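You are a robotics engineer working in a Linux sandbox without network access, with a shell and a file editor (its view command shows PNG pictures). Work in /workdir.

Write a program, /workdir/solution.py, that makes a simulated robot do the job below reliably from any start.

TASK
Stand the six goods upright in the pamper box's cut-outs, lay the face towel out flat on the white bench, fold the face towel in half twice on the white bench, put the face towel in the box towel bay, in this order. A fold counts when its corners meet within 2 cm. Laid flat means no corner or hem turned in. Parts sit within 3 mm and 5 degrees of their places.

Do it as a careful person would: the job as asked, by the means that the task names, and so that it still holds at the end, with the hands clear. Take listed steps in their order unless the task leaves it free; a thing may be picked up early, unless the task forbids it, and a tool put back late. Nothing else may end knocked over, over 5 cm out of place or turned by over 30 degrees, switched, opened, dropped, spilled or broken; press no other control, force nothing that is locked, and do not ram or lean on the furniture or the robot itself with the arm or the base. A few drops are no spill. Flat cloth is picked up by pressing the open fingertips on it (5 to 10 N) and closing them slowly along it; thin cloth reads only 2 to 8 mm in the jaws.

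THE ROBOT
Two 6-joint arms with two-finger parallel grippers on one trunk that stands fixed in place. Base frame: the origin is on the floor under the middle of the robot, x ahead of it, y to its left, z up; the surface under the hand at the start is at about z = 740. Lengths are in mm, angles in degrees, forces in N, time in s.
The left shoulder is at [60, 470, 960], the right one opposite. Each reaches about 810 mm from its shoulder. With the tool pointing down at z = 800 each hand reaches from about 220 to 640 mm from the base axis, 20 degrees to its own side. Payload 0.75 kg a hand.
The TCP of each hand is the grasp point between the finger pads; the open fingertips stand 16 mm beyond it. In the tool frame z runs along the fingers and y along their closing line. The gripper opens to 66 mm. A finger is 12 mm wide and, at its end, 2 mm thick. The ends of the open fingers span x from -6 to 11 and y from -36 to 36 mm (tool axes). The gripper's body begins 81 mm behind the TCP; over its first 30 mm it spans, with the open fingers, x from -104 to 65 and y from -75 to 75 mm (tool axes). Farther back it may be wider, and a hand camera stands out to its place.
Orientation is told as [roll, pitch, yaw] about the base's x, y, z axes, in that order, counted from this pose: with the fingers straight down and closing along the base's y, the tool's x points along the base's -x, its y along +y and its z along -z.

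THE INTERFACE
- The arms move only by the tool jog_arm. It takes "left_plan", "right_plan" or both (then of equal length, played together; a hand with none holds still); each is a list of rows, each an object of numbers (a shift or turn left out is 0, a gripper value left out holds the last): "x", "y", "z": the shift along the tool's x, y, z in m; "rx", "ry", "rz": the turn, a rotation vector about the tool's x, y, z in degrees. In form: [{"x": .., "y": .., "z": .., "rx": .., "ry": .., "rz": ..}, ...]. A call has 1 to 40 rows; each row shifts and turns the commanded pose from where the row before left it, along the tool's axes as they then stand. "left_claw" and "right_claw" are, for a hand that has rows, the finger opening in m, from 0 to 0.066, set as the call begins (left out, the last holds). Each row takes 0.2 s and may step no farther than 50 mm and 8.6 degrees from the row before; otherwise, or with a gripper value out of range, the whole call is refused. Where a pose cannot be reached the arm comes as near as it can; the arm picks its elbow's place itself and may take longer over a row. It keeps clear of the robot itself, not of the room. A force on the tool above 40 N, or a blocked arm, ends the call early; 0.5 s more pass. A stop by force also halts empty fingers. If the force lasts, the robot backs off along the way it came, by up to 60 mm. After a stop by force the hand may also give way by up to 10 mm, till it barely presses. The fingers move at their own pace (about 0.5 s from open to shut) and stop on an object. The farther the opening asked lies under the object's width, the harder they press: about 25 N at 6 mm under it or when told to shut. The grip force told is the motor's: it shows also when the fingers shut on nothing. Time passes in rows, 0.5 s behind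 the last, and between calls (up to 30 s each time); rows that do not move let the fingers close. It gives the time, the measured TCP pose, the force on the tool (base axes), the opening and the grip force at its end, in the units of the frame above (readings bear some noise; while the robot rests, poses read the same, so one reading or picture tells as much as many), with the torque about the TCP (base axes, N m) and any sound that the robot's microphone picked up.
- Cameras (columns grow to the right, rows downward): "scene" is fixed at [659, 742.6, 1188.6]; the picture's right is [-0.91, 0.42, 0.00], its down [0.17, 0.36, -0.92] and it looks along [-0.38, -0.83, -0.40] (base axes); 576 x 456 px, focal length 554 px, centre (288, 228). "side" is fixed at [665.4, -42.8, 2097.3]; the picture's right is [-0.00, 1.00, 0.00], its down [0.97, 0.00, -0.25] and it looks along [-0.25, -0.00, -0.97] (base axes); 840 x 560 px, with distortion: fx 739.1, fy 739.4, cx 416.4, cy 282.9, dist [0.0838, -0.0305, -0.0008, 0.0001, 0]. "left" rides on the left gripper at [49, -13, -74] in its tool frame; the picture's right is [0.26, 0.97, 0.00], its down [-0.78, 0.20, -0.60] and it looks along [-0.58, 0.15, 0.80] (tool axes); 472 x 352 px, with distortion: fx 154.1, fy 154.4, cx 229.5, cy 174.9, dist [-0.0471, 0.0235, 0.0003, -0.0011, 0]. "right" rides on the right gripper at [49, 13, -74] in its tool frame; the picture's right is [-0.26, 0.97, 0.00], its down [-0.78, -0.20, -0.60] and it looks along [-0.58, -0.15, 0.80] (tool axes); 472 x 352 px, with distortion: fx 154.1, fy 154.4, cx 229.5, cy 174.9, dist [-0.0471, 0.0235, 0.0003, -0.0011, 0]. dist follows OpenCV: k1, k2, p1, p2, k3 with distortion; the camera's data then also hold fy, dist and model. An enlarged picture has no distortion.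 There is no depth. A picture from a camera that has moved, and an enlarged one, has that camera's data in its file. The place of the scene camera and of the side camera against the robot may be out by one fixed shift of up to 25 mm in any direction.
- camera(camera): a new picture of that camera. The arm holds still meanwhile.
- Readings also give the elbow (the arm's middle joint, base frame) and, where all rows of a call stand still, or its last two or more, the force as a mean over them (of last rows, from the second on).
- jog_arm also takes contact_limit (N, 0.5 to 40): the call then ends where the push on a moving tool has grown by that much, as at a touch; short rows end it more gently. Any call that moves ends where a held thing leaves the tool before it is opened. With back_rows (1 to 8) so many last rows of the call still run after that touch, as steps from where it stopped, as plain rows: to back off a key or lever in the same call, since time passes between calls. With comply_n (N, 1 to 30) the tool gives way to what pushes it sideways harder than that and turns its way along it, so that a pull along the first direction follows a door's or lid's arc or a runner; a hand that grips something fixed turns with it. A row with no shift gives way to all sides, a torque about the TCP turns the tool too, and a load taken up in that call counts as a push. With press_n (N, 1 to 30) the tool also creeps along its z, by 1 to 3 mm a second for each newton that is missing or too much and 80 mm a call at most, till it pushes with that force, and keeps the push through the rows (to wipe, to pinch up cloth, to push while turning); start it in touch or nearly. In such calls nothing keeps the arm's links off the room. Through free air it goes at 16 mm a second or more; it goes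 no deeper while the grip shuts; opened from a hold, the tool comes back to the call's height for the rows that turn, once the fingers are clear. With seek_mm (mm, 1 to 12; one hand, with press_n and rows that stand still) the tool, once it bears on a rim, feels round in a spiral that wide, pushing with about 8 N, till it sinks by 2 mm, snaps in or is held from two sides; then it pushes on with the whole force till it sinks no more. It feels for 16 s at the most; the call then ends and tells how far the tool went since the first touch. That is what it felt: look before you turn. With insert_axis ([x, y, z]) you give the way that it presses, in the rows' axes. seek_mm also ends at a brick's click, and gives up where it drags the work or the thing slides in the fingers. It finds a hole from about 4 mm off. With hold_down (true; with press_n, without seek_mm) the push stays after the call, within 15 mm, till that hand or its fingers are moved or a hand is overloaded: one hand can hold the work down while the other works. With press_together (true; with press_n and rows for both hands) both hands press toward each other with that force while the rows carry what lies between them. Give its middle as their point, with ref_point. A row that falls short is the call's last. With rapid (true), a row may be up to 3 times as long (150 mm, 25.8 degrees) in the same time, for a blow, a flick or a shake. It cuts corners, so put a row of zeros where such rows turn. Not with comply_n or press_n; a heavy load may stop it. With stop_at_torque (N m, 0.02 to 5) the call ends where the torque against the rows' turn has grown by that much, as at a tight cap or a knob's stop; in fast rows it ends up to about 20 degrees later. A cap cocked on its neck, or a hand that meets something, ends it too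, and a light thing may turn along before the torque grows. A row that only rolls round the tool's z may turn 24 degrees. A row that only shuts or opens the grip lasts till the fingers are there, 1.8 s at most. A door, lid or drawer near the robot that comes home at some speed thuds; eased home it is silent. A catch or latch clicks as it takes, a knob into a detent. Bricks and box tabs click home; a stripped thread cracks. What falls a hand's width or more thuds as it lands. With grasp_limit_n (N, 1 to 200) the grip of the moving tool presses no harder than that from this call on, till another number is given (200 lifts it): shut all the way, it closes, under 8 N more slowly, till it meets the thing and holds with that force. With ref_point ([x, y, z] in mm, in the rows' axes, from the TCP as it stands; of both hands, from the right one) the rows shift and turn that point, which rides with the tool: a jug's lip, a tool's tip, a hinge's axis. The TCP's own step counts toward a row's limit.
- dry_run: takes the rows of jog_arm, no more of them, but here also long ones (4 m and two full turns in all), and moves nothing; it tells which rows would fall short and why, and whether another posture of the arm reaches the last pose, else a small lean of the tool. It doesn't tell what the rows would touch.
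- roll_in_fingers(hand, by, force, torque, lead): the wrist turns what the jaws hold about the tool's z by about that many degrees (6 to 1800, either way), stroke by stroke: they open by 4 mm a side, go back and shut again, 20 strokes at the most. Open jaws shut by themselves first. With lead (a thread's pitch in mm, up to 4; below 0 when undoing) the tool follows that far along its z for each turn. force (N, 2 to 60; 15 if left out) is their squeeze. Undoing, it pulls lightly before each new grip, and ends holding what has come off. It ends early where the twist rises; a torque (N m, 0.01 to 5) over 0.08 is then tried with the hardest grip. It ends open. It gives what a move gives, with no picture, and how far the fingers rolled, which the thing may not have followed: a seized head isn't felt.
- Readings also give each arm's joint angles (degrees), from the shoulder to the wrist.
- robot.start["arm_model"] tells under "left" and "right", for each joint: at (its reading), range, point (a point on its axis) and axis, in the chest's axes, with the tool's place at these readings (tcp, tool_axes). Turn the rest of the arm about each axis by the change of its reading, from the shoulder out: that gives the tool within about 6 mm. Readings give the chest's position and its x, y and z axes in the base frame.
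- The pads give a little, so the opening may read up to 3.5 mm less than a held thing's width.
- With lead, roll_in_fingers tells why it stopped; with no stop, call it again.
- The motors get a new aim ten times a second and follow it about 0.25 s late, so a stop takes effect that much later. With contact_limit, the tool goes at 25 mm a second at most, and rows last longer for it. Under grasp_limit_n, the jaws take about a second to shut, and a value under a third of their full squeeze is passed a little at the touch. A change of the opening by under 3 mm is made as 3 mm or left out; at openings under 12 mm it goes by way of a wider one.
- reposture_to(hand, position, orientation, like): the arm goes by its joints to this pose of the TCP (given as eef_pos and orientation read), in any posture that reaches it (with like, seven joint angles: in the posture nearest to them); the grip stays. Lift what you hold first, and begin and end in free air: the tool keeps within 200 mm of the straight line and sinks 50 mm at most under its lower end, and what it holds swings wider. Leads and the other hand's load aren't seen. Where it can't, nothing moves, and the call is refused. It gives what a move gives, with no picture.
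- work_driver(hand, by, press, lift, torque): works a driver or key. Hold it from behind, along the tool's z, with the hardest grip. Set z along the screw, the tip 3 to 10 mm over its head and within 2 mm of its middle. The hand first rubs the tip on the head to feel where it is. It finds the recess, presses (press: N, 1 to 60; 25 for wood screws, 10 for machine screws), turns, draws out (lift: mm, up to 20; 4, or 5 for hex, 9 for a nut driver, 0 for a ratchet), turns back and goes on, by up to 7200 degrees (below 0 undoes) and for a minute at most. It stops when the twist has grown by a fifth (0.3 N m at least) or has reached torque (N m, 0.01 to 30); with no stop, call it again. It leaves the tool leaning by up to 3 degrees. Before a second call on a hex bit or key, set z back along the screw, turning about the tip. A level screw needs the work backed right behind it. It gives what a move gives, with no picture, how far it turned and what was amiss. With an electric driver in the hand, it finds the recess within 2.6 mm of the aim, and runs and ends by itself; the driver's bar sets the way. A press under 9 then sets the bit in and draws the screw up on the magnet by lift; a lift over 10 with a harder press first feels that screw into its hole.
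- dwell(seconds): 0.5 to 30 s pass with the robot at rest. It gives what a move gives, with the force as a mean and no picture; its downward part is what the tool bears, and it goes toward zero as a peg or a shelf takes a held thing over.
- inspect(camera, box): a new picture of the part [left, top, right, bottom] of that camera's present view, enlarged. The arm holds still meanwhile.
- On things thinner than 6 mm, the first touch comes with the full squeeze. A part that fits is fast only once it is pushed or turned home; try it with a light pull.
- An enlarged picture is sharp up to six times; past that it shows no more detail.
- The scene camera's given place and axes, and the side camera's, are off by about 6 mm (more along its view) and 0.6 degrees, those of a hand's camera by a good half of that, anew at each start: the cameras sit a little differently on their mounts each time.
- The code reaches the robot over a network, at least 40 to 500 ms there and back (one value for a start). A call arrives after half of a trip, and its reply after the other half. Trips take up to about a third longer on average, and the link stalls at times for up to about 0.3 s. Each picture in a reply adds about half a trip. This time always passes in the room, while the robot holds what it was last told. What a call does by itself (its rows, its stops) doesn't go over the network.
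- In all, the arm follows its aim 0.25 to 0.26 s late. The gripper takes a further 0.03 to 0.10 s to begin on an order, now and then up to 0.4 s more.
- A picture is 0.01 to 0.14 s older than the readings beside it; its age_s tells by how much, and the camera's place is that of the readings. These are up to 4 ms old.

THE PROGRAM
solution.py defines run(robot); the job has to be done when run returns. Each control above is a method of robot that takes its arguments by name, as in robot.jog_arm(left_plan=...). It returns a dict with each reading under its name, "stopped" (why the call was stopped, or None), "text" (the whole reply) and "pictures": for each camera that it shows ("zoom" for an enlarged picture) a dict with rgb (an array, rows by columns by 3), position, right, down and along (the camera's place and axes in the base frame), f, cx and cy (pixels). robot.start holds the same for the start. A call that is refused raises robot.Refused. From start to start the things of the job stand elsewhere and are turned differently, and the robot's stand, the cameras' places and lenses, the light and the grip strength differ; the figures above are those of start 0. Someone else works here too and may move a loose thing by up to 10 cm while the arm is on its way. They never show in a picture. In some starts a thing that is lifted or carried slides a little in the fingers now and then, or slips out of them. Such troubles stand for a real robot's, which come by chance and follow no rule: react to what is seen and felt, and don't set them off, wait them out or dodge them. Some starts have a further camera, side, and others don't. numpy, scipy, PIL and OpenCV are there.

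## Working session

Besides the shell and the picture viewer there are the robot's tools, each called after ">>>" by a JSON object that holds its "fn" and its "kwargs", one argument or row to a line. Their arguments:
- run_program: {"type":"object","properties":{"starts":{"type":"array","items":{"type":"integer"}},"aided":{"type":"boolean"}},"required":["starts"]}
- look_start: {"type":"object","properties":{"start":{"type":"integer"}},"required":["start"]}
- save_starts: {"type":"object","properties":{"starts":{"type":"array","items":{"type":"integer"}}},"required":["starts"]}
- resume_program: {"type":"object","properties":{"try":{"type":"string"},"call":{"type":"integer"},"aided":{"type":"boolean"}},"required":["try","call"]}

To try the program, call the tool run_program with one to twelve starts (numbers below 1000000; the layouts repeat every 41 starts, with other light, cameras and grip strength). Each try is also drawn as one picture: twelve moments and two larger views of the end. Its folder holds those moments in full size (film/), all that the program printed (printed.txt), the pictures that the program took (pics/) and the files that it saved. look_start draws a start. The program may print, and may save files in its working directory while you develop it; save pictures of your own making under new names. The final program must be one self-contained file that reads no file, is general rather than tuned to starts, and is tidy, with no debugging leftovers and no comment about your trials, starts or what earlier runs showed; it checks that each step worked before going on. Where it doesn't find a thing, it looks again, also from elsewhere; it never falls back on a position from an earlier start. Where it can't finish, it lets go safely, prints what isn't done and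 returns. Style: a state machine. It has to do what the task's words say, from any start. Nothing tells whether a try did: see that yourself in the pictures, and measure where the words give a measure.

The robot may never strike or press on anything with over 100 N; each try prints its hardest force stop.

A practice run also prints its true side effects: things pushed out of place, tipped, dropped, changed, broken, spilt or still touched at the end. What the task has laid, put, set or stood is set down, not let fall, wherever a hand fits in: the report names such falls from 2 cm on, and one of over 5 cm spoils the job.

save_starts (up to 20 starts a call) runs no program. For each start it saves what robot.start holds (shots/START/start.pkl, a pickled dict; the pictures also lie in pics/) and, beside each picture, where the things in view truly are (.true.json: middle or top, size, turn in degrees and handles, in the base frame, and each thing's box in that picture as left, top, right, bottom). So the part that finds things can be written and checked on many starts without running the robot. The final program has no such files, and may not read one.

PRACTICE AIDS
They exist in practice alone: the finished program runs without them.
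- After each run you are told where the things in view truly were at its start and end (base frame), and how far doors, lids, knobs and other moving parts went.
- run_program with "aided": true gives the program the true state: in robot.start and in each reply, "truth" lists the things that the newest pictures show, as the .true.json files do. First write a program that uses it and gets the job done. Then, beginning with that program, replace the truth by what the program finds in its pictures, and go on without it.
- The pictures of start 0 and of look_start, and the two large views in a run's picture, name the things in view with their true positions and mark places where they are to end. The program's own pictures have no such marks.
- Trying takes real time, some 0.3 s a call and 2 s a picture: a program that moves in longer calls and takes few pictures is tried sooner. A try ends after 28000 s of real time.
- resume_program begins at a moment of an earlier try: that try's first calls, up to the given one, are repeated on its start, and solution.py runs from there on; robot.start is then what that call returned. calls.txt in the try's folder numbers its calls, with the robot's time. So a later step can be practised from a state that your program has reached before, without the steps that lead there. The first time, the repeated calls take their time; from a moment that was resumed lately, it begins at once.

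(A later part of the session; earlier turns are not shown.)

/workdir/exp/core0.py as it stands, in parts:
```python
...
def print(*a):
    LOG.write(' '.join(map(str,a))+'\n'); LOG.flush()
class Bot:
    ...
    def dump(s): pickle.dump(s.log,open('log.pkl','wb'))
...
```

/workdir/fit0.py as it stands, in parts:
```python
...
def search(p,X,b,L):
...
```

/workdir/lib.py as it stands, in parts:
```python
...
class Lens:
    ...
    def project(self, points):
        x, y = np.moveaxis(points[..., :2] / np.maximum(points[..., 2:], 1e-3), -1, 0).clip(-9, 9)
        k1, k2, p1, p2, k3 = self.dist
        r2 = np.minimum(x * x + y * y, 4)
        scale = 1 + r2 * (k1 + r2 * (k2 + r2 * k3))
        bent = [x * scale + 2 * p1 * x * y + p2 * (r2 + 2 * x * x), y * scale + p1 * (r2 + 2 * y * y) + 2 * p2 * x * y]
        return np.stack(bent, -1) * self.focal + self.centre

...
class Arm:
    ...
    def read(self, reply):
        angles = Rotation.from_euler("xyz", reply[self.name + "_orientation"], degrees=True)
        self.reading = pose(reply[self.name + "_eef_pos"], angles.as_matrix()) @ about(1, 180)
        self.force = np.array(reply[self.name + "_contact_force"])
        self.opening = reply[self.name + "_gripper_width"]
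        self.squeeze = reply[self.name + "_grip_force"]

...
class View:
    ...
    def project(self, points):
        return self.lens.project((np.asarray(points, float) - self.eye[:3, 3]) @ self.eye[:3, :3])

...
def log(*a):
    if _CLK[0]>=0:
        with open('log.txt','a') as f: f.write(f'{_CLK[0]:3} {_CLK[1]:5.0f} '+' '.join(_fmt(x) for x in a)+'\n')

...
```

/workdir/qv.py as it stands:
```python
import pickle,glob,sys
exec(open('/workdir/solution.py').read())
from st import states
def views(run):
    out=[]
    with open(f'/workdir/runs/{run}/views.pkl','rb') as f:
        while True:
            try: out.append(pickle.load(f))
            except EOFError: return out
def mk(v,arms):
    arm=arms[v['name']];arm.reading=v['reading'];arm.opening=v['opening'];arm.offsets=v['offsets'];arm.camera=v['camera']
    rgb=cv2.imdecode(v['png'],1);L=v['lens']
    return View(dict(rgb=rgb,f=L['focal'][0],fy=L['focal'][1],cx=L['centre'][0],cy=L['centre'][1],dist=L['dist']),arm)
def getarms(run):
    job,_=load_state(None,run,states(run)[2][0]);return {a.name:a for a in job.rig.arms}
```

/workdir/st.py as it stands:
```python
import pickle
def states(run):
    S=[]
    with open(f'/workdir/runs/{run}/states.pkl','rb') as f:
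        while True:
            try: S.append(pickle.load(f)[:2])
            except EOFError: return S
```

```bash
cd /workdir && for s in 103 104 107 102 109 108; do echo s$s; grep -E "before stow|pinched|lifted|route|released|stowed| gap |slid to" runs/097_start$s/log.txt | tail -9 | cut -c1-210; done; cat bay.py
```

```text
s103
618  1399 before stow SPREAD 15.6 3:[0.0 0.0] 0:[1.0 -4.0] 1:[-6.0 1.0] 2:[7.0 8.0] z [ 3. 11. 17. 21.]
618  1399 gap 15.69 SPREAD 15.6 3:[0.0 0.0] 0:[1.0 -4.0] 1:[-6.0 1.0] 2:[7.0 8.0] z [ 3. 11. 17. 21.]
625  1411 pinched [[8.1 26.7]] | T [[407 -129 757] [403 -136 771] [399 -130 769] [401 -128 749]] open 0.26 top 771.0
626  1415 lifted 7.70 25.10 SPREAD 8.5 3:[0.0 0.0] 0:[5.0 2.0] 2:[-3.0 5.0] 1:[0.0 0.0] z [232. 240. 251. 257.]
626  1415 route -90 12.84 36.00 | T [[384 -59 980] [379 -61 997] [376 -56 991] [379 -61 972]] open 0.11 top 997.0
628  1425 released 7.70 24.90 | T [[504 -447 783] [509 -458 797] [501 -457 797] [497 -449 776]] open 0.26 top 797.0
632  1434 stowed | T [[521 -458 755] [522 -471 760] [508 -472 768] [513 -463 747]] open 0.28 top 776.0 SPREAD 19.1 3:[0.0 0.0] 0:[8.0 5.0] 1:[9.0 -8.0] 2:[-5.0 -9.0] z [ 7. 15. 20. 28.]
642  1464 gap 14.88 SPREAD 19.1 3:[0.0 0.0] 0:[-4.0 -9.0] 1:[-12.0 1.0] 2:[-1.0 10.0] z [ 7. 15. 20. 28.]
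653  1486 slid to [501.4 -5.1 740.0 yaw 101.3 lean 0.0]
s104
596  1356 before stow SPREAD 16.1 3:[0.0 0.0] 1:[-6.0 -7.0] 2:[9.0 -13.0] 0:[7.0 2.0] z [ 3.  6.  8. 22.]
596  1356 gap 14.98 SPREAD 16.1 3:[0.0 0.0] 1:[-6.0 -7.0] 2:[9.0 -13.0] 0:[7.0 2.0] z [ 3.  6.  8. 22.]
603  1366 pinched [[7.9 26.4]] | T [[410 -126 770] [414 -124 751] [420 -121 752] [406 -124 748]] open 0.26 top 775.0
604  1370 lifted 7.60 24.40 SPREAD 14.6 3:[0.0 0.0] 2:[14.0 4.0] 1:[7.0 2.0] 0:[3.0 5.0] z [231. 233. 234. 252.]
604  1370 route -90 19.46 36.00 | T [[386 -51 992] [390 -54 974] [397 -52 973] [383 -56 971]] open 0.12 top 992.0
606  1380 released 7.20 22.80 | T [[494 -493 797] [494 -483 778] [500 -478 777] [487 -486 777]] open 0.26 top 797.0
610  1388 stowed | T [[499 -509 768] [516 -506 752] [514 -491 752] [503 -503 747]] open 0.28 top 775.0 SPREAD 23.4 3:[0.0 0.0] 1:[13.0 -3.0] 2:[11.0 12.0] 0:[-4.0 -6.0] z [ 7. 12. 12. 28.]
620  1402 gap 2.59 SPREAD 23.4 3:[0.0 0.0] 1:[-10.0 -8.0] 2:[2.0 -16.0] 0:[-2.0 7.0] z [ 7. 12. 12. 28.]
631  1422 slid to [501.9 -24.7 740.0 yaw 82.9 lean 0.0]
s107
407   872 before stow SPREAD 12.6 3:[0.0 0.0] 0:[0.0 -8.0] 1:[-3.0 -4.0] 2:[7.0 3.0] z [ 3. 11. 19. 22.]
407   872 gap 10.99 SPREAD 12.6 3:[0.0 0.0] 0:[0.0 -8.0] 1:[-3.0 -4.0] 2:[7.0 3.0] z [ 3. 11. 19. 22.]
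414   883 pinched [[8.8 33.2]] | T [[411 -124 762] [405 -129 773] [399 -125 776] [402 -121 749]] open 0.25 top 776.0
415   888 lifted 8.10 32.30 SPREAD 13.3 3:[0.0 0.0] 0:[8.0 2.0] 1:[1.0 1.0] 2:[-5.0 5.0] z [238. 251. 263. 264.]
415   888 route -90 12.68 36.00 | T [[388 -52 991] [381 -53 1003] [375 -49 1004] [380 -54 978]] open 0.13 top 1004.0
417   897 released 7.80 31.20 | T [[523 -442 792] [524 -453 802] [517 -456 807] [511 -444 781]] open 0.25 top 807.0
421   906 stowed | T [[543 -454 756] [540 -468 766] [531 -474 769] [533 -461 747]] open 0.27 top 774.0 SPREAD 23.3 3:[0.0 0.0] 0:[10.0 7.0] 1:[7.0 -7.0] 2:[-2.0 -13.0] z [ 7. 16. 26. 29.]
431   926 gap 1.61 SPREAD 23.3 3:[0.0 0.0] 0:[-4.0 -12.0] 1:[-10.0 1.0] 2:[-6.0 11.0] z [ 7. 16. 26. 29.]
442   948 slid to [425.1 43.4 740.0 yaw 99.1 lean 0.0]
s102
334   644 before stow SPREAD 17.5 3:[0.0 0.0] 0:[-1.0 -3.0] 1:[-9.0 -5.0] 2:[5.0 5.0] z [ 4. 12. 19. 23.]
334   644 gap 19.01 SPREAD 17.5 3:[0.0 0.0] 0:[-1.0 -3.0] 1:[-9.0 -5.0] 2:[5.0 5.0] z [ 4. 12. 19. 23.]
341   654 pinched [[8.2 24.6]] | T [[420 -113 757] [418 -119 773] [416 -113 771] [415 -111 747]] open 0.25 top 773.0
342   658 lifted 7.80 22.90 SPREAD 5.8 3:[0.0 0.0] 0:[3.0 2.0] 2:[-2.0 5.0] 1:[0.0 0.0] z [230. 241. 252. 257.]
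342   658 route -90 14.60 36.00 | T [[385 -44 981] [382 -46 997] [380 -41 992] [382 -46 970]] open 0.12 top 997.0
344   667 released 7.50 22.10 | T [[407 -456 783] [401 -463 797] [405 -459 797] [409 -449 774]] open 0.26 top 797.0
348   675 stowed | T [[391 -475 754] [388 -478 761] [383 -467 771] [392 -466 747]] open 0.27 top 774.0 SPREAD 12.6 3:[0.0 0.0] 0:[-1.0 -9.0] 1:[-4.0 -12.0] 2:[-9.0 -1.0] z [ 7. 14. 21. 31.]
358   694 gap 13.25 SPREAD 12.6 3:[0.0 0.0] 0:[-7.0 -5.0] 1:[-12.0 -5.0] 2:[-7.0 6.0] z [ 7. 14. 21. 31.]
369   712 slid to [514.4 -71.0 740.0 yaw -94.2 lean 0.0]
s109
340   689 before stow SPREAD 19.0 3:[0.0 0.0] 0:[-2.0 -9.0] 1:[-7.0 -18.0] 2:[4.0 -7.0] z [ 3. 11. 17. 22.]
340   689 gap 18.56 SPREAD 19.0 3:[0.0 0.0] 0:[-2.0 -9.0] 1:[-7.0 -18.0] 2:[4.0 -7.0] z [ 3. 11. 17. 22.]
347   698 pinched [[8.2 23.5]] | T [[411 -125 757] [419 -127 769] [411 -123 767] [403 -125 749]] open 0.25 top 772.0
348   703 lifted 7.70 21.80 SPREAD 14.9 3:[0.0 0.0] 0:[7.0 2.0] 2:[6.0 8.0] 1:[14.0 5.0] z [231. 239. 247. 251.]
348   703 route -90 17.88 36.00 | T [[376 -56 979] [383 -53 991] [375 -50 987] [369 -58 971]] open 0.12 top 991.0
350   712 released 7.40 21.00 | T [[356 -467 784] [355 -477 795] [358 -471 795] [353 -458 778]] open 0.25 top 795.0
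354   720 stowed | T [[344 -484 755] [345 -491 761] [342 -480 770] [340 -473 747]] open 0.27 top 774.0 SPREAD 18.7 3:[0.0 0.0] 0:[4.0 -11.0] 1:[5.0 -18.0] 2:[2.0 -7.0] z [ 7. 15. 21. 30.]
364   739 gap 12.98 SPREAD 18.7 3:[0.0 0.0] 0:[-6.0 -10.0] 1:[-11.0 -15.0] 2:[-4.0 -6.0] z [ 7. 15. 21. 30.]
375   758 slid to [488.1 -38.9 740.0 yaw -90.4 lean 0.0]
s108
790  1712 before stow SPREAD 15.0 3:[0.0 0.0] 0:[1.0 -9.0] 1:[-6.0 -6.0] 2:[7.0 1.0] z [ 3. 14. 20. 25.]
790  1712 gap 14.40 SPREAD 15.0 3:[0.0 0.0] 0:[1.0 -9.0] 1:[-6.0 -6.0] 2:[7.0 1.0] z [ 3. 14. 20. 25.]
797  1721 pinched [[9.0 33.4]] | T [[403 -123 759] [398 -129 772] [395 -122 771] [393 -121 747]] open 0.25 top 772.0
798  1725 lifted 8.10 33.20 SPREAD 9.8 3:[0.0 0.0] 0:[9.0 2.0] 2:[0.0 6.0] 1:[3.0 1.0] z [230. 243. 253. 257.]
798  1725 route -90 21.31 36.00 | T [[380 -50 983] [374 -51 997] [371 -46 993] [371 -52 970]] open 0.12 top 997.0
800  1734 released 8.10 32.80 | T [[344 -484 785] [336 -491 798] [338 -484 798] [341 -473 775]] open 0.25 top 798.0
804  1742 stowed | T [[334 -505 755] [327 -507 761] [324 -497 770] [327 -495 747]] open 0.27 top 775.0 SPREAD 12.8 3:[0.0 0.0] 0:[7.0 -10.0] 1:[0.0 -12.0] 2:[-3.0 -2.0] z [ 7. 15. 21. 30.]
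814  1764 gap 12.31 SPREAD 12.8 3:[0.0 0.0] 0:[-5.0 -11.0] 1:[-10.0 -6.0] 2:[-3.0 1.0] z [ 7. 15. 21. 30.]
825  1783 slid to [421.4 -6.5 740.0 yaw -83.2 lean 0.0]
import sys,glob,re,numpy as np
np.set_printoptions(suppress=True,precision=1,linewidth=200)
def lay(l):
    m=re.findall(r'(\d):\[(\S+) (\S+)\]',l);return {int(k):np.array([float(a),float(b)]) for k,a,b in m},[int(k) for k,a,b in m]
rows=[]
for d in sorted(sum([glob.glob(f'runs/{a}*') for a in sys.argv[1:]],[])):
    for l in open(d+'/log.txt'):
        w=l.split()
        if w[2]=='before' and w[3]=='stow' and 'SPREAD' in l: B,order=lay(l);sb=float(w[5])
        if w[2]=='route': side,lean=w[3],w[5]
        if w[2]=='pinched': jaw=l[l.find('[['):l.find(']]')+2]
        if w[2]=='verdict' and 'SPREAD' in l:
            A,o2=lay(l)
            b=np.array([-(B[k]-B[order[0]]) for k in order[1:]]);a=np.array([A[k]-A[order[0]] for k in order[1:]])
            rows.append(np.r_[b.ravel(),a.ravel(),sb,float(w[5])]);print(d[5:],side,lean[:4],jaw,'bench',*b.astype(int),sb,'bay',*a.astype(int),w[5],o2==order)
R=np.array(rows);R=R[R[:,-1]<30];print(R.mean(0));print(R.std(0))
```

```bash
cd /workdir && sed -n '/^3[2-4][0-9] /p' runs/097_start108/log.txt | cut -c1-260 | tail -22; grep -A14 -E "^--34[67] " runs/097_start108/replies.txt | cut -c1-420 | head -24; grep -E "==|TROUBLE|plan" runs/097_start106/log.txt | cut -c1-90 | sed -n '30,75p'
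```

```text
323   608 down ('right', '[-1.65 -0.09 -5.28]', '[2.5 2.6 3.9]')
331   615 touch 4.75 [-9.2 -7.7 12.7] 
332   620 dragged right 7 [6.42 -2.67 6.0] [-5.8 -13.9 6.6]  ERR(right,left) [11.0 6.0] [4.0 9.0]
333   622 == inspect_towel 
340   646 towel [412.8 31.29 740.0] 0.50 1.00 2
340   646 shape [147.02 311.49 148.86 288.04] [4.98 6.31 8.19 1.94] 1.02 [[259.51 79.67] [270.3 -66.95] [577.6 -16.07] [543.33 128.79]] | T [[567 -7 756] [279 -57 759] [268 -63 744] [563 -17 743]] open 0.51 top 759.0
340   646 == bring_half 
340   646 == fold 
343   656 corner left 3 [260.8 84.57 740.0] [1.28 4.9 0.0]
344   656 corner right 0 [272.4 -59.94 740.0] [2.1 7.01 0.0]
344   656 before 1 ERR(right,left) [-4.12 11.83] [-9.21 5.58]
347   660 TROUBLE a pose is out of reach
347   660 == recover 
--346 clock: 658.9
left_eef_pos: [255.2, 80.1, 779.0]
left_orientation: [-13.6, 13.4, 59.4]
left_contact_force: [0.7, -1.3, 3.7]
left_wrist_torque: [0.21, 0.1, -0.1]
left_gripper_width: 47.0
left_grip_force: 0.0
left_joint angles: [61.5, 26.2, 0.0, 115.3, 12.4, 20.3, 111.4]
left_elbow: [148.9, 307.0, 1203.0]
right_eef_pos: [271.8, -55.8, 775.2]
right_orientation: [13.0, 13.3, -40.2]
right_contact_force: [-0.1, 0.5, 2.9]
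right_wrist_torque: [-0.19, 0.14, 0.12]
right_gripper_width: 46.4
right_grip_force: 0.0
--
--347 clock: 659.7
left_eef_pos: [255.1, 80.2, 778.8]
left_orientation: [-13.5, 13.4, 59.4]
left_contact_force: [0.0, -1.2, 4.7]
left_wrist_torque: [0.22, 0.15, -0.11]
left_gripper_width: 47.0
left_grip_force: 0.1
left_joint angles: [61.5, 26.2, 0.0, 115.4, 12.4, 20.3, 111.4]
149   279 == choose 
149   279 == pick 
149   279 plan beeswax candle False 44.44 90 43.99
157   290 == set_down 
163   300 == choose 
163   300 == pick 
163   300 plan beeswax candle False 44.44 90 43.99
171   310 == set_down 
177   320 == choose 
177   320 == pick 
177   320 plan beeswax candle False 44.45 90 43.99
185   330 == set_down 
191   340 == choose 
191   340 == pick 
191   340 plan beeswax candle False 44.44 90 43.99
199   350 == set_down 
205   360 == choose 
205   360 == pick 
205   360 plan beeswax candle False 44.45 90 43.99
213   370 == set_down 
219   380 == choose 
219   380 == pick 
219   380 plan beeswax candle False 44.45 90 43.99
227   390 == set_down 
233   400 == choose 
233   400 == pick 
233   400 plan beeswax candle False 44.44 90 43.99
241   410 == set_down 
247   420 == choose 
247   420 == pick 
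247   420 plan beeswax candle False 44.44 90 43.99
251   425 TROUBLE the beeswax candle is no longer where it was
251   425 == recover 
255   430 == survey 
275   483 == choose 
275   483 == pick 
275   483 plan beeswax candle False 44.43 90 43.99
281   493 == set_down 
287   503 == choose 
287   503 == pick 
287   503 plan beeswax candle False 44.44 90 43.99
293   510 == set_down 
299   517 == choose 
299   517 == pick 
299   517 plan beeswax candle False 44.44 90 43.99
305   523 == set_down 
```

```bash
cd /workdir && grep -A22 -E "^--347 " runs/097_start108/replies.txt | tail -8 | cut -c1-600; grep -n "out of reach" runs/097_start108/replies.txt | head -3 | cut -c1-500;  grep -n "out of reach" runs/097_start111/replies.txt runs/097_start106/replies.txt | cut -c1-400; sed -n '/^ *\(79\|99\|1[0-6][0-9]\) /p' runs/097_start106/log.txt | cut -c1-150 | grep -v -E "found (salts|bath|lip|guest|butter)| box " | head -50; grep -E "plan " runs/097_start106/log.txt | cut -c1-80 | tail -16
```

```text
right_grip_force: 0.1
right_joint angles: [58.2, 32.6, 0.0, 105.4, 23.2, 29.4, 80.4]
right_elbow: [171.0, -289.8, 1180.9]
left joints allow a turn about the tool's z of: [170.0, -60.0]
right joints allow a turn about the tool's z of: [90.0, -250.0]
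chest position: [0.0, -0.0, 960.1]
chest axes: [[1.0, 0.0, 0.0], [0.0, 1.0, 0.0], [0.0, 0.0, 1.0]]
--348 clock: 661.1
5186:left hand out of reach, approached as far as the arm can: row 1 (row 1: the arm would meet the robot's body; short by 8.0 mm and 0.0 degrees)
5498:left hand out of reach, approached as far as the arm can: row 1 (row 1: the arm would meet the robot's body; short by 8.0 mm and 0.0 degrees)
5790:left hand out of reach, approached as far as the arm can: row 1 (row 1: the arm would meet the robot's body; short by 7.0 mm and 0.0 degrees)
runs/097_start111/replies.txt:8612:left hand out of reach, approached as far as the arm can: row 1 (row 1: the arm can't take that pose from this posture; short by 0.0 mm and 4.0 degrees)
runs/097_start106/replies.txt:1323:right hand out of reach, approached as far as the arm can: row 7 (row 7: joint 6 at its end (1 is at the shoulder); short by 5.0 mm and 2.0 degrees)
 79   129 STOPPED stopped in row 8 (right hand): the held thing left the tool; the commanded pose is now the measured one
 79   129 TROUBLE stopped in row 8 (right hand): the held thing left the tool; the commanded pose is now the measured one
 79   129 == recover 
 99   171 TROUBLE a pose is out of reach
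 99   171 == recover 
103   175 == survey 
114   195 found beeswax candle [560.2 -275.8 762.0 yaw -45.8 lean 90.0] 0.69
119   215 again beeswax candle [563.3 -275.4 762.0 yaw -43.8 lean 90.0] 0.45
119   215 == choose 
119   215 == pick 
119   215 plan beeswax candle False 63.18 75 43.99
122   234 close beeswax candle [-1.28 -2.23 -1.4 0.08 -0.04 -0.0] 0.75
124   236 last [-0.79 -1.36 0.37 -0.29 0.17 0.0] 0.34
127   239 at grasp [3.01 -0.64 0.96 0.2 0.49 0.85]
128   241 gripped 43.30 43.99
128   241 == set_down 
131   254 held beeswax candle [4.12 -0.12 -0.51 0.05 -0.48 0.07]
135   260 == choose 
135   260 == pick 
135   260 plan beeswax candle False 44.44 90 43.99
137   264 close beeswax candle [1.38 2.38 -1.75 -0.3 0.17 0.0] 0.49
139   265 last [2.61 4.51 0.81 -0.34 0.19 -0.0] 0.38
142   268 at grasp [6.76 1.84 4.69 -0.84 0.08 1.2]
143   270 gripped 43.30 43.99
143   270 == set_down 
145   274 held beeswax candle [5.39 0.09 1.07 0.47 -0.46 0.69]
149   279 == choose 
149   279 == pick 
149   279 plan beeswax candle False 44.44 90 43.99
151   284 close beeswax candle [1.32 2.29 -1.99 -0.34 0.19 -0.0] 0.43
153   285 last [2.62 4.54 0.47 -0.38 0.22 0.0] 0.43
156   288 at grasp [4.32 1.29 4.41 -0.73 -0.39 1.03]
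157   290 gripped 43.30 43.99
157   290 == set_down 
159   294 held beeswax candle [4.72 0.61 1.04 1.26 -0.21 0.31]
163   300 == choose 
163   300 == pick 
163   300 plan beeswax candle False 44.44 90 43.99
165   304 close beeswax candle [2.04 3.54 -3.78 1.23 -0.71 0.0] 0.40
167   305 last [2.0 3.47 1.68 -0.87 0.5 -0.0] 0.43
735  1067 plan beeswax candle False 44.43 90 43.99
747  1086 plan beeswax candle False 44.45 90 43.99
759  1100 plan beeswax candle False 44.44 90 43.99
771  1114 plan beeswax candle False 44.45 90 43.99
783  1128 plan beeswax candle False 44.44 90 43.99
795  1141 plan beeswax candle False 44.44 90 43.99
807  1155 plan beeswax candle False 44.44 90 43.99
819  1168 plan beeswax candle False 44.43 90 43.99
831  1182 plan beeswax candle False 44.44 90 43.99
843  1196 plan beeswax candle False 44.44 90 43.99
870  1234 plan beeswax candle True 11.11 0 43.99
888  1261 plan guest soap True 11.98 0 24.00
906  1289 plan lip balm True 12.17 24 19.00
924  1316 plan bath oil bottle True 12.66 0 32.00
945  1345 plan bath oil bottle True 12.59 0 32.00
963  1372 plan salts tube True 8.12 8 28.00
```

```bash
cd /workdir && sed -n '/^ *\(3[5-9]\|[4-9][0-9]\|11[0-5]\|2[0-4][0-9]\) /p' runs/097_start103/log.txt | cut -c1-150 | head -70; grep -A12 " bay 116" runs/097_start100/log.txt | cut -c1-200 | head -5;  grep -B12 " bay 116" runs/097_start100/log.txt | cut -c1-220; grep -B6 -A4 " bay 91" runs/097_start101/log.txt | cut -c1-260
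```

```text
 35    67 front 216
 35    67 == survey 
 37    72 box [0.14 -0.01 0.23 0.12 0.33 -0.0] 0.99 498
 45    84 found salts tube [436.5 -269.7 740.0 yaw 0.0 lean 0.0] 0.54
 49    92 again salts tube [436.9 -269.6 740.0 yaw 0.0 lean 0.0] 0.49
 49    92 found bath oil bottle [594.3 -284.6 740.0 yaw 37.0 lean 0.0] 0.57
 49    92 found lip balm [349.4 -203.0 740.0 yaw 0.0 lean 0.0] 0.72
 49    92 found guest soap [286.4 -220.8 740.0 yaw 154.6 lean 0.0] 0.82
 49    92 found beeswax candle [497.3 -219.5 740.0 yaw 24.9 lean 0.0] 0.52
 53   112 again beeswax candle [497.1 -216.2 740.0 yaw 20.0 lean 0.0] 0.45
 53   112 found butter tin None 0.33
 61   128 found butter tin None 0.33
 69   144 found butter tin None 0.33
 75   158 found butter tin None 0.33
 75   158 TROUBLE not all goods are to be seen
 75   158 == recover 
 79   164 == survey 
 81   170 box [0.09 0.13 0.17 0.15 0.33 0.01] 0.99 495
 89   183 found salts tube [435.8 -269.6 740.0 yaw 0.0 lean 0.0] 0.57
 89   183 found bath oil bottle [594.2 -284.5 740.0 yaw 38.5 lean 0.0] 0.64
 89   183 found lip balm [350.8 -203.4 740.0 yaw 0.0 lean 0.0] 0.62
 89   183 found guest soap [286.7 -220.6 740.0 yaw 154.6 lean 0.0] 0.82
 89   183 found beeswax candle [497.0 -219.4 740.0 yaw 25.8 lean 0.0] 0.50
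 93   204 again beeswax candle [497.4 -216.3 740.0 yaw 21.7 lean 0.0] 0.45
 93   204 found butter tin None 0.33
115   250 found butter tin None 0.33
115   250 TROUBLE not all goods are to be seen
115   250 == recover 
200   444 found butter tin None 0.33
200   444 TROUBLE not all goods are to be seen
200   444 == recover 
204   450 == survey 
206   457 box [-0.11 0.15 -0.03 0.11 0.36 0.01] 0.99 494
214   470 found salts tube [436.1 -269.5 740.0 yaw 0.0 lean 0.0] 0.56
214   470 found bath oil bottle [594.1 -284.5 740.0 yaw 38.0 lean 0.0] 0.62
214   470 found lip balm [349.4 -203.5 740.0 yaw 0.0 lean 0.0] 0.68
214   470 found guest soap [286.5 -220.8 740.0 yaw 153.8 lean 0.0] 0.88
214   470 found beeswax candle [496.6 -219.5 740.0 yaw 27.3 lean 0.0] 0.50
218   491 again beeswax candle [495.2 -217.8 740.0 yaw 22.5 lean 0.0] 0.51
218   491 found butter tin None 0.33
226   508 found butter tin None 0.33
234   524 found butter tin [391.6 -388.8 740.0 yaw 0.0 lean 0.0] 0.41
238   534 again butter tin [391.3 -386.7 740.0 yaw 0.0 lean 0.0] 0.46
238   534 == choose 
238   534 == pick 
238   534 plan butter tin True 10.34 0 50.00
240   538 close butter tin [-1.12 1.38 0.0 0.0 0.0 8.0] 0.84
242   540 last [0.01 -0.13 0.0 0.0 0.0 0.0] 0.71
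243   542 at grasp [-0.03 0.01 1.01 0.21 0.04 -0.49]
244   544 gripped 48.40 50.00
244   544 == insert 
245   546 STOPPED stopped in row 5 (right hand): the held thing left the tool; the commanded pose is now the measured one
245   546 TROUBLE stopped in row 5 (right hand): the held thing left the tool; the commanded pose is now the measured one
245   546 == recover 
249   551 == survey 
759  1595 bay 116.14
759  1595 == unfold 
759  1595 single right [401.93 -290.82 740.0] 1.00 [412.2 -315.4 760.0 yaw -67.4 lean 180.0]
762  1605 down ('right', '[-1.18 1.25 -2.7]', '[0.7 1.8 3.7]')
769  1611 touch 11.18 [-4.8 -1.5 12.6] 
740  1552 jaws 
741  1554 jaws [34.8] [-3.31 -14.78 5.08] 
742  1556 jaws [16.5] [1.12 -3.73 5.44] 
743  1557 jaws [8.5] [5.37 3.86 5.65] 
744  1558 jaws [8.5] [5.57 3.96 5.65] 
744  1558 pinched [[8.5 26.5]] | T [[368 -120 756] [358 -113 748] [357 -115 769] [358 -121 770]] open 0.26 top 778.0
745  1562 lifted 7.50 23.10 SPREAD 13.5 1:[0.0 0.0] 0:[12.0 -4.0] 2:[2.0 5.0] 3:[3.0 0.0] z [229. 240. 251. 254.]
745  1562 route 90 28.08 36.00 | T [[388 -56 980] [376 -52 969] [378 -47 991] [379 -52 994]] open 0.12 top 994.0
747  1575 released 6.50 19.90 | T [[400 -314 783] [476 -440 751] [408 -306 797] [407 -302 796]] open 0.27 top 797.0
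751  1583 stowed | T [[396 -301 749] [476 -442 751] [412 -292 759] [402 -289 753]] open 0.28 top 792.0 ERR(right,left) [6.0 12.0] [10.0 -3.0]
751  1583 == inspect_bay 
753  1586 box [-0.1 -0.21 -0.81 -0.08 0.05 0.03] 0.83 158
759  1595 bay 116.14
924  2108 lifted 7.70 14.40 SPREAD 115.1 3:[0.0 0.0] 2:[73.0 88.0] 1:[73.0 88.0] 0:[62.0 97.0] z [ 18. 241. 243. 259.]
924  2108 route 90 27.02 36.00 | T [[386 -42 999] [397 -51 983] [397 -51 981] [324 -139 758]] open 0.16 top 999.0
927  2121 released 7.30 13.00 | T [[360 -334 801] [360 -342 784] [360 -344 781] [353 -428 751]] open 0.26 top 801.0
931  2129 stowed | T [[348 -319 764] [341 -320 747] [350 -329 747] [352 -429 750]] open 0.26 top 794.0 SPREAD 110.1 1:[0.0 0.0] 2:[9.0 -9.0] 3:[11.0 -109.0] 0:[7.0 1.0] z [ 7.  7. 10. 24.]
931  2129 == inspect_bay 
933  2131 box [-0.31 -0.3 -0.3 0.03 0.02 0.02] 0.90 160
939  2141 bay 91.93
939  2141 == unfold 
939  2141 single right [349.41 -318.23 740.0] 1.00 [366.1 -338.9 760.0 yaw -51.1 lean 180.0]
943  2154 down ('right', '[-1.1 0.31 -2.96]', '[2.2 1.3 4.0]')
950  2161 touch 12.39 [0.4 -1.2 16.1] 
```

```bash
cd /workdir && cat > g5.py <<'EOF'
import sys,glob,re,ast,numpy as np
np.set_printoptions(suppress=True,precision=1,linewidth=200)
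def corners(l):
    m=re.search(r'T (\[\[.*\]\])',l);return np.array(ast.literal_eval(m[1].replace(' ',',')),float)
def sp(C): return np.linalg.norm((C[:,None]-C)[...,:2],axis=2).max()
out=[]
for d in sorted(sum([glob.glob(f'runs/{a}*') for a in sys.argv[1:]],[])):
    for l in open(d+'/log.txt'):
        w=l.split()
        if w[2]=='slid' and w[3]=='to': box=(w[4][1:],w[5],float(w[8]))
        if w[2]=='before' and w[3]=='stow' and 'SPREAD' in l: sb=float(w[5])
        if w[2]=='pinched' and '| T' in l: jaw=w[3][2:];P=corners(l)
        if w[2]=='route': side,lean=w[3],w[5];H=corners(l)
        if w[2]=='released': R=corners(l);jr=w[3]
        if w[2]=='stowed':
            A=corners(l);o=np.argsort(P[:,2]);way=A.mean(0)-np.array([float(box[0]),float(box[1]),0])-65*np.array([np.sin(np.radians(box[2])),-np.cos(np.radians(box[2])),0]);way[2]=0;way/=-np.linalg.norm(way);M=np.array([way,np.cross([0,0,1],way)]).T
            f=lambda C:' '.join('%3d,%3d'%tuple((C[k]-C[o[0]])@M) for k in o[1:])
            out.append((side,box[2],f"{d[5:8]}s{d[14:]:4} side {side:3} yaw {box[2]:6.1f} x {box[0]} lean {lean[:2]} jaw {jaw}>{jr} bench {sb:4.1f} rel {sp(R):5.1f} bay {sp(A):5.1f} | rel {f(R)} z{(R[o,2]-740).astype(int)} | bay {f(A)} z{(A[o,2]-740).astype(int)}"))
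for o in sorted(out): print(o[2])
EOF
python3 - 093 094 095 097 < g5.py; sed -n '188,235p' src/40_find.py
```

```text
093s59   side -90 yaw -109.8 x 498.4 lean 36 jaw 9.1>| bench 24.0 rel  18.4 bay  16.3 | rel  -7, -6 -11,  0 -18, -3 z[38 54 52 61] | bay   2, -8 -10, -2 -13, -8 z[ 7 33 18 20]
095s75   side -90 yaw  -91.5 x 522.4 lean 36 jaw 8.8>7.60 bench 16.3 rel  18.0 bay  13.2 | rel  -3, -5  -7, -6 -17, -4 z[37 42 57 62] | bay  -7, -8   2,  0  -8, -8 z[ 7 11 32 26]
097s106  side -90 yaw  -91.2 x 522.6 lean 36 jaw 9.2>8.40 bench 12.8 rel  13.0 bay  12.0 | rel  -3,-11  -9, -9  -3, -8 z[44 49 57 59] | bay  -1, -9  -4, -8   5, -1 z[10 15 20 29]
094s65   side -90 yaw  -91.0 x 521.2 lean 36 jaw 8.4>| bench 19.2 rel  18.1 bay  17.9 | rel  -3, -7 -11,-13 -11, -1 z[41 46 57 64] | bay  -2, -8  -5,-11   0,  5 z[ 7 12 17 31]
095s99   side -90 yaw  -90.2 x 522.9 lean 36 jaw 8.2>7.40 bench 15.8 rel  18.0 bay  13.9 | rel  -8,-12  -7, -7 -12,-12 z[36 47 55 58] | bay  -7,-10  -3,  2 -12, -5 z[ 7 17 31 24]
097s102  side -90 yaw  -89.8 x 522.7 lean 36 jaw 8.2>7.50 bench 17.5 rel  16.1 bay  12.6 | rel  -6, -3  -9, -4 -15, -4 z[34 43 57 57] | bay  -6, -5  -7,  5 -11, -5 z[ 7 14 31 21]
093s61   side -90 yaw  -89.6 x 523.4 lean 36 jaw 10.1>| bench 22.6 rel  17.3 bay  16.5 | rel -10, -8 -13,-10 -15, -8 z[35 49 53 69] | bay  -4, -5 -13, -4  -3,  8 z[ 7 15 20 37]
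093s61   side -90 yaw  -89.6 x 523.4 lean 36 jaw 9.1>| bench 19.2 rel  15.8 bay  18.0 | rel   0, -9  -8,-11 -14, -6 z[35 35 47 65] | bay -10,-12 -12,-12  -8, -4 z[ 7  9 16 33]
095s96   side -90 yaw  -87.6 x 501.5 lean 36 jaw 8.2>7.60 bench 16.1 rel  17.0 bay  18.0 | rel   0, 14  -3,  5 -12,  3 z[34 33 41 60] | bay   8, 15  -4,  5   1,  5 z[11  9 17 33]
094s73   side -90 yaw  -87.3 x 502.0 lean 36 jaw 8.9>| bench 15.6 rel  17.5 bay  14.9 | rel  -1, -7 -10,-14 -10, -3 z[34 35 51 56] | bay   0, -9   0,-14   3,  0 z[ 7 10 20 30]
094s68   side -90 yaw  -86.5 x 475.2 lean 36 jaw 8.5>| bench 17.2 rel  15.7 bay  17.3 | rel  -6,-14  -7, -7 -12, -4 z[39 46 49 65] | bay  -4,-16 -15, -8 -10, -1 z[ 7 12 15 32]
097s111  side -90 yaw  -86.1 x 499.4 lean 36 jaw 9.2>8.20 bench 10.0 rel  17.0 bay  12.1 | rel  -2, -7 -12,-11 -12, -3 z[37 39 56 63] | bay  -5, -9  -4,-11   0,  0 z[ 7 13 25 30]
097s111  side -90 yaw  -86.1 x 499.4 lean 36 jaw 9.2>8.20 bench 15.3 rel  12.6 bay  20.2 | rel  -5, -8  -7,  0 -11, -5 z[37 47 58 56] | bay  -4,-12   0,  7  -4, -2 z[ 7 15 31 23]
097s109  side -90 yaw  -85.8 x 472.8 lean 36 jaw 8.2>7.40 bench 19.0 rel  19.1 bay  18.7 | rel  -4, -8  -6,-12 -12,-14 z[38 44 55 55] | bay  -5,-10  -3, -6  -9,-15 z[ 7 15 30 21]
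094s70   side -90 yaw  -85.7 x 500.1 lean 36 jaw 8.0>| bench 18.4 rel  17.0 bay  14.0 | rel  -6,  1  -8,  0 -17,  0 z[35 44 56 59] | bay  -5, -3   0,  3 -11, -4 z[ 7 13 27 19]
097s108  side -90 yaw  -79.7 x 450.1 lean 36 jaw 9.0>8.10 bench 15.0 rel  18.7 bay  12.8 | rel  -7, -8 -10, -3 -17, -6 z[35 45 58 58] | bay  -4,-11  -3,  1  -9, -6 z[ 7 15 30 21]
094s67   side -90 yaw  -78.0 x 450.0 lean 36 jaw 8.5>| bench 16.2 rel  15.7 bay  17.8 | rel  -5,-10  -5, -4  -8,-13 z[36 44 54 53] | bay  -4,-12   2, -7  -2,-17 z[ 7 16 29 24]
093s57   side -90 yaw  -75.5 x 452.3 lean 36 jaw 9.2>| bench 16.8 rel  16.0 bay  16.0 | rel  -8, -3  -8, -5 -13, -7 z[36 47 59 60] | bay -10, -6  -1, -1 -13, -8 z[ 7 18 32 24]
093s57   side -90 yaw  -75.5 x 452.3 lean 36 jaw 9.6>| bench 15.2 rel  20.1 bay  18.0 | rel -10, -5 -20, -2 -13,  0 z[38 52 64 66] | bay  -6, -7 -13, -2  -6, 10 z[ 7 14 19 24]
094s69   side -90 yaw  -75.1 x 452.7 lean 36 jaw 8.5>| bench 18.4 rel  13.6 bay  15.3 | rel  -5, -7 -13, -2  -9,  4 z[33 40 53 54] | bay  -6, -9 -11, -7  -4,  5 z[ 7 14 20 32]
094s69   side -90 yaw  -75.1 x 452.7 lean 36 jaw 8.9>| bench 12.2 rel  14.3 bay  13.4 | rel  -4, -9 -10, -9  -6, -2 z[36 42 52 55] | bay  -8,-10  -7,-11  -5,  0 z[ 7 12 20 30]
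094s71   side -90 yaw  -74.7 x 476.9 lean 36 jaw 8.2>| bench 17.0 rel  20.1 bay  19.7 | rel  -6, -9  -7,-12 -12,-16 z[37 45 55 57] | bay  -7,-13   0, -9 -12,-15 z[ 9 16 36 23]
094s71   side -90 yaw  -74.7 x 476.9 lean 36 jaw 9.0>| bench 20.0 rel 197.0 bay 210.1 | rel -54,-186 -65,-185 -58,-185 z[ 4 40 54 54] | bay -73,-196 -84,-192 -78,-176 z[ 4  7 13 22]
097s105  side -90 yaw  -66.2 x 429.3 lean 36 jaw 8.4>8.00 bench 19.2 rel  15.0 bay  18.4 | rel  -5, -5  -5,  2 -14, -3 z[36 44 54 57] | bay  -5, -9   2,  6  -8, -6 z[ 7 15 31 21]
097s105  side -90 yaw  -66.2 x 429.3 lean 36 jaw 8.7>8.00 bench 15.0 rel  22.5 bay  16.3 | rel  -6,-10 -14,-17 -11, -8 z[38 46 57 64] | bay  -4,-10  -6,-14  -1, -3 z[ 9 18 24 34]
094s64   side -90 yaw  -65.7 x 429.2 lean 36 jaw 9.0>| bench 17.2 rel  18.0 bay  14.9 | rel  -7,-10  -8, -5 -14,-10 z[37 46 59 61] | bay  -4,-10  -3,  0 -11, -8 z[ 9 18 32 25]
095s76   side -90 yaw   69.6 x 407.0 lean 36 jaw 8.7>7.80 bench 15.0 rel  13.5 bay  15.2 | rel  -4, -6  -3, -1 -12, -3 z[40 46 54 60] | bay  -5, -9   2,  0  -9, -7 z[ 8 15 34 27]
093s53   side -90 yaw   70.3 x 430.6 lean 36 jaw 8.9>| bench 16.1 rel  16.6 bay  21.5 | rel  -7, -7 -16, -1 -10,  5 z[33 45 56 57] | bay  -7,-12 -15, -1 -10,  8 z[ 7 15 19 28]
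094s63   side -90 yaw   79.0 x 384.3 lean 36 jaw 7.9>| bench 19.2 rel  18.2 bay  17.5 | rel   0, 11  -4,  2  -8, -4 z[37 39 54 53] | bay   7,  8   7,  4   0, -7 z[14  9 31 21]
094s63   side -90 yaw   79.0 x 384.3 lean 36 jaw 8.4>| bench 13.3 rel  17.3 bay  16.5 | rel -11,-11 -13,-10  -9, -6 z[38 49 56 57] | bay  -7,-14  -3,-14   3, -5 z[ 9 17 22 31]
097s104  side -90 yaw   79.6 x 381.3 lean 36 jaw 7.9>7.20 bench 16.1 rel  16.2 bay  23.4 | rel  -1, -7  -1,-15  -9, -1 z[37 38 37 57] | bay -10, -8   2,-16  -2,  6 z[ 7 12 12 28]
093s51   side -90 yaw   80.6 x 407.4 lean 36 jaw 9.6>| bench 17.2 rel  17.8 bay  17.0 | rel  -9, -9 -13,  0 -16, -5 z[33 47 61 59] | bay -12, -9   0, -2  -8,-14 z[ 7 16 33 20]
095s80   side -90 yaw   82.1 x 382.6 lean 36 jaw 7.9>7.30 bench 15.2 rel  18.4 bay  15.0 | rel  -4, -7   0,-10  -8,-16 z[40 46 49 57] | bay  -6, -9   1, -7  -8,-12 z[10 18 29 28]
093s54   side -90 yaw   84.7 x 381.0 lean 36 jaw 8.9>| bench 13.0 rel  17.9 bay  20.1 | rel  -9,-11 -11,  2 -15, -8 z[38 51 63 64] | bay -10,-13  -6,  6 -12, -4 z[ 7 13 30 26]
093s56   side -90 yaw   91.5 x 384.5 lean 36 jaw 8.5>| bench 16.6 rel  17.3 bay  16.0 | rel  -6, -8 -13,-10 -13, -4 z[35 46 56 62] | bay  -7,-13 -11,-11  -4,  0 z[ 7 16 21 31]
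093s56   side -90 yaw   91.5 x 384.5 lean 36 jaw 9.7>| bench 18.0 rel  15.7 bay  20.5 | rel  -6, -5 -10, -3 -12,  9 z[34 46 50 62] | bay  -2, -5  -8,  1  -2, 14 z[ 7 12 20 26]
097s107  side -90 yaw   97.0 x 383.2 lean 36 jaw 8.8>7.80 bench 12.6 rel  15.8 bay  23.3 | rel  -8, -8 -15,  0 -11,  6 z[41 52 62 67] | bay  -4,-11  -9,  1  -5, 11 z[ 7 16 26 29]
094s66   side -90 yaw   97.4 x 385.2 lean 36 jaw 8.4>| bench 23.0 rel  13.0 bay  21.6 | rel  -6, -2  -6,  8 -13,  0 z[36 46 55 63] | bay  -3, -5   0, 14 -13, -2 z[ 7 16 30 25]
094s66   side -90 yaw   97.4 x 385.2 lean 36 jaw 8.6>| bench 19.9 rel  15.1 bay  18.0 | rel  -7, -9  -8, -1 -13, -6 z[36 46 57 58] | bay  -6, -8   4,  5  -7, -2 z[ 8 17 37 21]
097s103  side -90 yaw   97.8 x 382.0 lean 36 jaw 8.1>7.70 bench 15.6 rel  15.0 bay  19.1 | rel  -3, -6  -8,  2 -14, -1 z[36 43 57 57] | bay  -2, -9  -2,  9 -12,  0 z[ 7 15 28 20]
094s62   side -90 yaw   98.5 x 381.5 lean 36 jaw 8.3>| bench 17.1 rel  17.0 bay  20.0 | rel  -3,-12  -7,  1 -12,-12 z[36 43 56 57] | bay  -5,-15  -1,  4  -9, -8 z[ 7 11 31 21]
094s62   side -90 yaw   98.5 x 381.5 lean 36 jaw 8.7>| bench 18.6 rel  14.9 bay  19.1 | rel  -8,-11 -10, -1 -13, -5 z[37 49 60 59] | bay  -4,-13  -1,  5  -8, -2 z[ 7 18 34 24]
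095s79   side -90 yaw  101.4 x 385.3 lean 36 jaw 8.0>7.20 bench 17.8 rel  20.2 bay  16.6 | rel  -4, -7  -1,-10  -7,-18 z[40 47 51 51] | bay  -2, -8   0, -6  -6,-15 z[ 7 16 28 22]
095s77   side -90 yaw  107.5 x 385.7 lean 36 jaw 8.3>7.00 bench 19.1 rel  18.1 bay  15.6 | rel  -6, -7  -7, -2 -14,-10 z[34 43 52 55] | bay  -6,-10  -2,  4 -11, -7 z[ 8 14 29 22]
097s100  side 90  yaw -112.4 x 498.9 lean 36 jaw 8.5>6.50 bench 15.7 rel 154.3 bay 170.0 | rel -143,-30 -148,-20 -152,-20 z[11 43 57 56] | bay -159,-29 -162,-11 -168,-20 z[11  9 19 13]
094s72   side 90  yaw -106.1 x 524.9 lean 36 jaw 7.9>| bench 15.8 rel  41.2 bay  52.2 | rel -14,-25 -22,-34 -22,-25 z[ 9 43 56 62] | bay -35,-29 -40,-32 -37,-20 z[ 7  8 13 26]
095s122  side 90  yaw -103.8 x 506.5 lean 36 jaw 7.9>7.50 bench 20.2 rel  22.6 bay  19.0 | rel  -2, -8  -4,-15 -15,-16 z[39 44 55 60] | bay  -7,-14   1,-12  -9,-16 z[ 7 13 31 24]
097s101  side 90  yaw  -96.2 x 477.0 lean 36 jaw 8.0>7.30 bench 17.0 rel  94.3 bay 110.1 | rel -43, 74 -42, 72 -47, 81 z[11 44 41 61] | bay -71, 83 -58, 80 -66, 87 z[10  7  7 24]
def find_good(good, views, box, others, in_box=False):
    """A good anywhere on the bench outside the box, or else in the box: (pose or None, how well it shows)."""
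    chart = Chart((140, -760), (950, 760), 4)
    height = good.tint[4] if good.tint else good.height
    votes, seen = np.zeros((2, *chart.spots.shape[:2]), np.float32)
    for view in views:
        mask, shown = chart.paint(view, good_mask(good, view), BENCH + height, others[1:])
        votes += mask * shown
        seen += shown
    local = apply(inverse(box), level(chart.spots.reshape(-1, 2), 0)).reshape(*seen.shape, 3)
    votes *= ((abs(local[..., 0]) < 104) & (abs(local[..., 1]) < 169)) == in_box
    votes /= np.maximum(seen, 1)
    around = cv2.blur(votes, (21, 21)) * 441 - cv2.blur(votes, (13, 13)) * 169
    votes = cv2.GaussianBlur(votes, (0, 0), min(good.radius, 20) / 8) - (0 if good.tint else around / 60)
    best = (None, 0.45 if good.tint else 0.33)
    for _ in range(3):
        peak = np.unravel_index(votes.argmax(), votes.shape)
        if votes[peak] < 0.06 or best[1] > 0.6:
            break
        middle = floor_at(box, chart.spots[peak])
        votes[np.linalg.norm(chart.spots - middle[:2], axis=-1) < 35] = 0
        showing = [view for view in views if view.unhidden(middle[None] + UP * height, margin=4)[0]]
        showing = sorted(showing, key=lambda view: np.linalg.norm(view.eye[:3, 3] - middle) / view.lens.focal[0])[:3]
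        found = settle(good, [upright(middle, yaw) for yaw in range(0, good.period or 1, 10)], showing, 18, others)
        if good.tint and found[1] < 0.7:
            lying, share = settle(good, list(lying_poses(good, middle)), showing, 18, others)
            found = max(found, (lying, share - 0.08), key=lambda result: result[1])
        best = max(best, found, key=lambda result: result[1])
        if not good.tint and best[0] is not None:
            break
    return best
```

```bash
cd /workdir && cat > g6.py <<'EOF'
exec(open('qv.py').read())
import re
rows=[]
for run,call in (('097_start104',620),('097_start107',431),('097_start103',642),('097_start111',452)):
    arms=getarms(run);V=[v for v in views(run) if call-5<=v['call']<=call]
    ims=[]
    for v in V[-3:]:
        w=mk(v,arms);C=np.array(v['towel']['own_corners']);c=C.mean(0)
        px=w.project(C);p=w.project(c[None])[0];s=np.linalg.norm(w.project((c+[45,0,0])[None])[0]-p)
        M=np.array([[160/s,0,160-p[0]*160/s],[0,160/s,160-p[1]*160/s]]);im=cv2.warpAffine(w.rgb,M,(320,320),flags=cv2.INTER_CUBIC)
        for q in px: cv2.circle(im,tuple(int(t) for t in M@[*q,1]),2,(255,0,0),-1)
        ims.append(im)
    rows.append(np.hstack(ims))
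cv2.imwrite('dbg/bayc.png',np.vstack(rows)[:,:,::-1])
EOF
python3 - < g6.py; cat > g7.py <<'EOF'
import sys,glob,re,ast,pickle,numpy as np
np.set_printoptions(suppress=True,precision=1,linewidth=200)
def corners(l):
    m=re.search(r'T (\[\[.*\]\])',l);return np.array(ast.literal_eval(m[1].replace(' ',',')),float)
def sp(C): return np.linalg.norm((C[:,None]-C)[...,:2],axis=2).max()
def frame(a): a=np.array([a[0],a[1],0.]);a/=np.linalg.norm(a);return np.array([a,np.cross([0,0,1],a)]).T
out=[]
for d in sorted(sum([glob.glob(f'runs/{a}*') for a in sys.argv[1:]],[])):
    o=None
    for l in open(d+'/log.txt'):
        w=l.split()
        if w[2]=='slid' and w[3]=='to': box=(float(w[4][1:]),float(w[5]),float(w[8]))
        if w[2]=='shape' and '| T' in l:
            C=corners(l);Q=np.array(ast.literal_eval(re.search(r'(\[\[.*\]\]) \|',l)[1].replace(' ',',')))
        if w[2]=='before' and w[3]=='1': B=C
        if w[2]=='fold2' and 'SPREAD' in l:
            A=corners(l);near=np.argsort(B[:,0]);n=near[:2][np.argsort(B[near[:2],2])];f=near[2:][np.argsort(B[near[2:],2])];o=[f[0],f[1],n[1],n[0]]
            F=(A[o[1:]]-A[o[0]])@frame(-(B[f[0]]-B[n[0]]))@np.array([[1,-1],[1,1]]).T*0
            a=B[f[0]]-B[n[0]];a[2]=0;a/=np.linalg.norm(a);F=(A[o[1:]]-A[o[0]])@frame(np.cross([0,0,1],a)-a)
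        if w[2]=='before' and w[3]=='stow' and o: 
            inward=np.r_[Q.mean(0),0]-C.mean(0);Bn=(C[o[1:]]-C[o[0]])@frame(inward)
        if w[2]=='pinched' and '| T' in l and o: P=corners(l)
        if w[2]=='route' and o: side=w[3];Pn=(P[o[1:]]-P[o[0]])@frame(inward)
        if w[2]=='released': R=corners(l)
        if w[2]=='stowed' and o:
            A=corners(l);way=np.array([box[0],box[1],0])+65*np.array([np.sin(np.radians(box[2])),-np.cos(np.radians(box[2])),0])-A.mean(0)
            if side=='-90' and sp(A)<40: out.append((box[2],*F.ravel(),*Bn.ravel(),*Pn.ravel(),*((R[o[1:]]-R[o[0]])@frame(way)).ravel(),*((A[o[1:]]-A[o[0]])@frame(way)).ravel(),sp(A)))
R=np.array(out);pickle.dump(R,open('dbg/stowdata.pkl','wb'))
for fam in (R[:,0]<0,R[:,0]>0):
    X=R[fam];print('n',len(X),'spread',X[:,-1].mean())
    for k,name in enumerate(('fold2','bench','pinch','rel','bay')): print(name,X[:,1+6*k:7+6*k].mean(0),X[:,1+6*k:7+6*k].std(0))
    print('bay-bench sd',(X[:,25:31]-X[:,7:13]).std(0))
EOF
python3 - 093 094 095 097 < g7.py
```

```text
n 25 spread 15.928081414101547
fold2 [-0.6 -8.3 -5.1 -8.4  8.5 -2.4] [2.7 3.7 4.  4.4 3.6 5.2]
bench [-0.8 -8.  -4.9 -8.   9.  -0.8] [2.6 3.4 4.1 4.1 3.7 5.4]
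pinch [-3.3 -8.4 -6.3 -7.7 -2.  -2.3] [1.7 3.3 2.  4.5 1.9 3.9]
rel [ -5.7  -8.  -12.9  -8.8  -9.3  -5. ] [2.9 3.7 3.7 4.6 2.9 4.2]
bay [-6.  -9.8 -9.6 -9.4 -2.1 -0. ] [2.5 3.4 4.  4.  3.9 5.7]
bay-bench sd [2.4 1.7 2.7 2.1 3.6 2.5]
n 18 spread 18.676382539908012
fold2 [ 0.  -8.1 -4.8 -7.9  9.3 -1.9] [3.  3.4 2.5 5.4 2.6 6.2]
bench [-0.4 -8.  -4.5 -7.5  9.9 -0.7] [2.7 3.3 2.3 5.  2.6 6.4]
pinch [-3.7 -8.7 -6.5 -7.4 -1.5 -2.5] [1.6 2.9 2.  5.7 1.9 6.2]
rel [ -6.3  -9.  -12.5  -7.8  -8.4  -0.7] [2.8 2.9 3.7 5.4 3.7 5.9]
bay [ -5.4 -10.9  -9.7  -7.   -1.5   3.7] [3.2 3.1 2.7 5.8 3.7 6.8]
bay-bench sd [2.2 2.3 3.  2.6 3.6 3. ]
```

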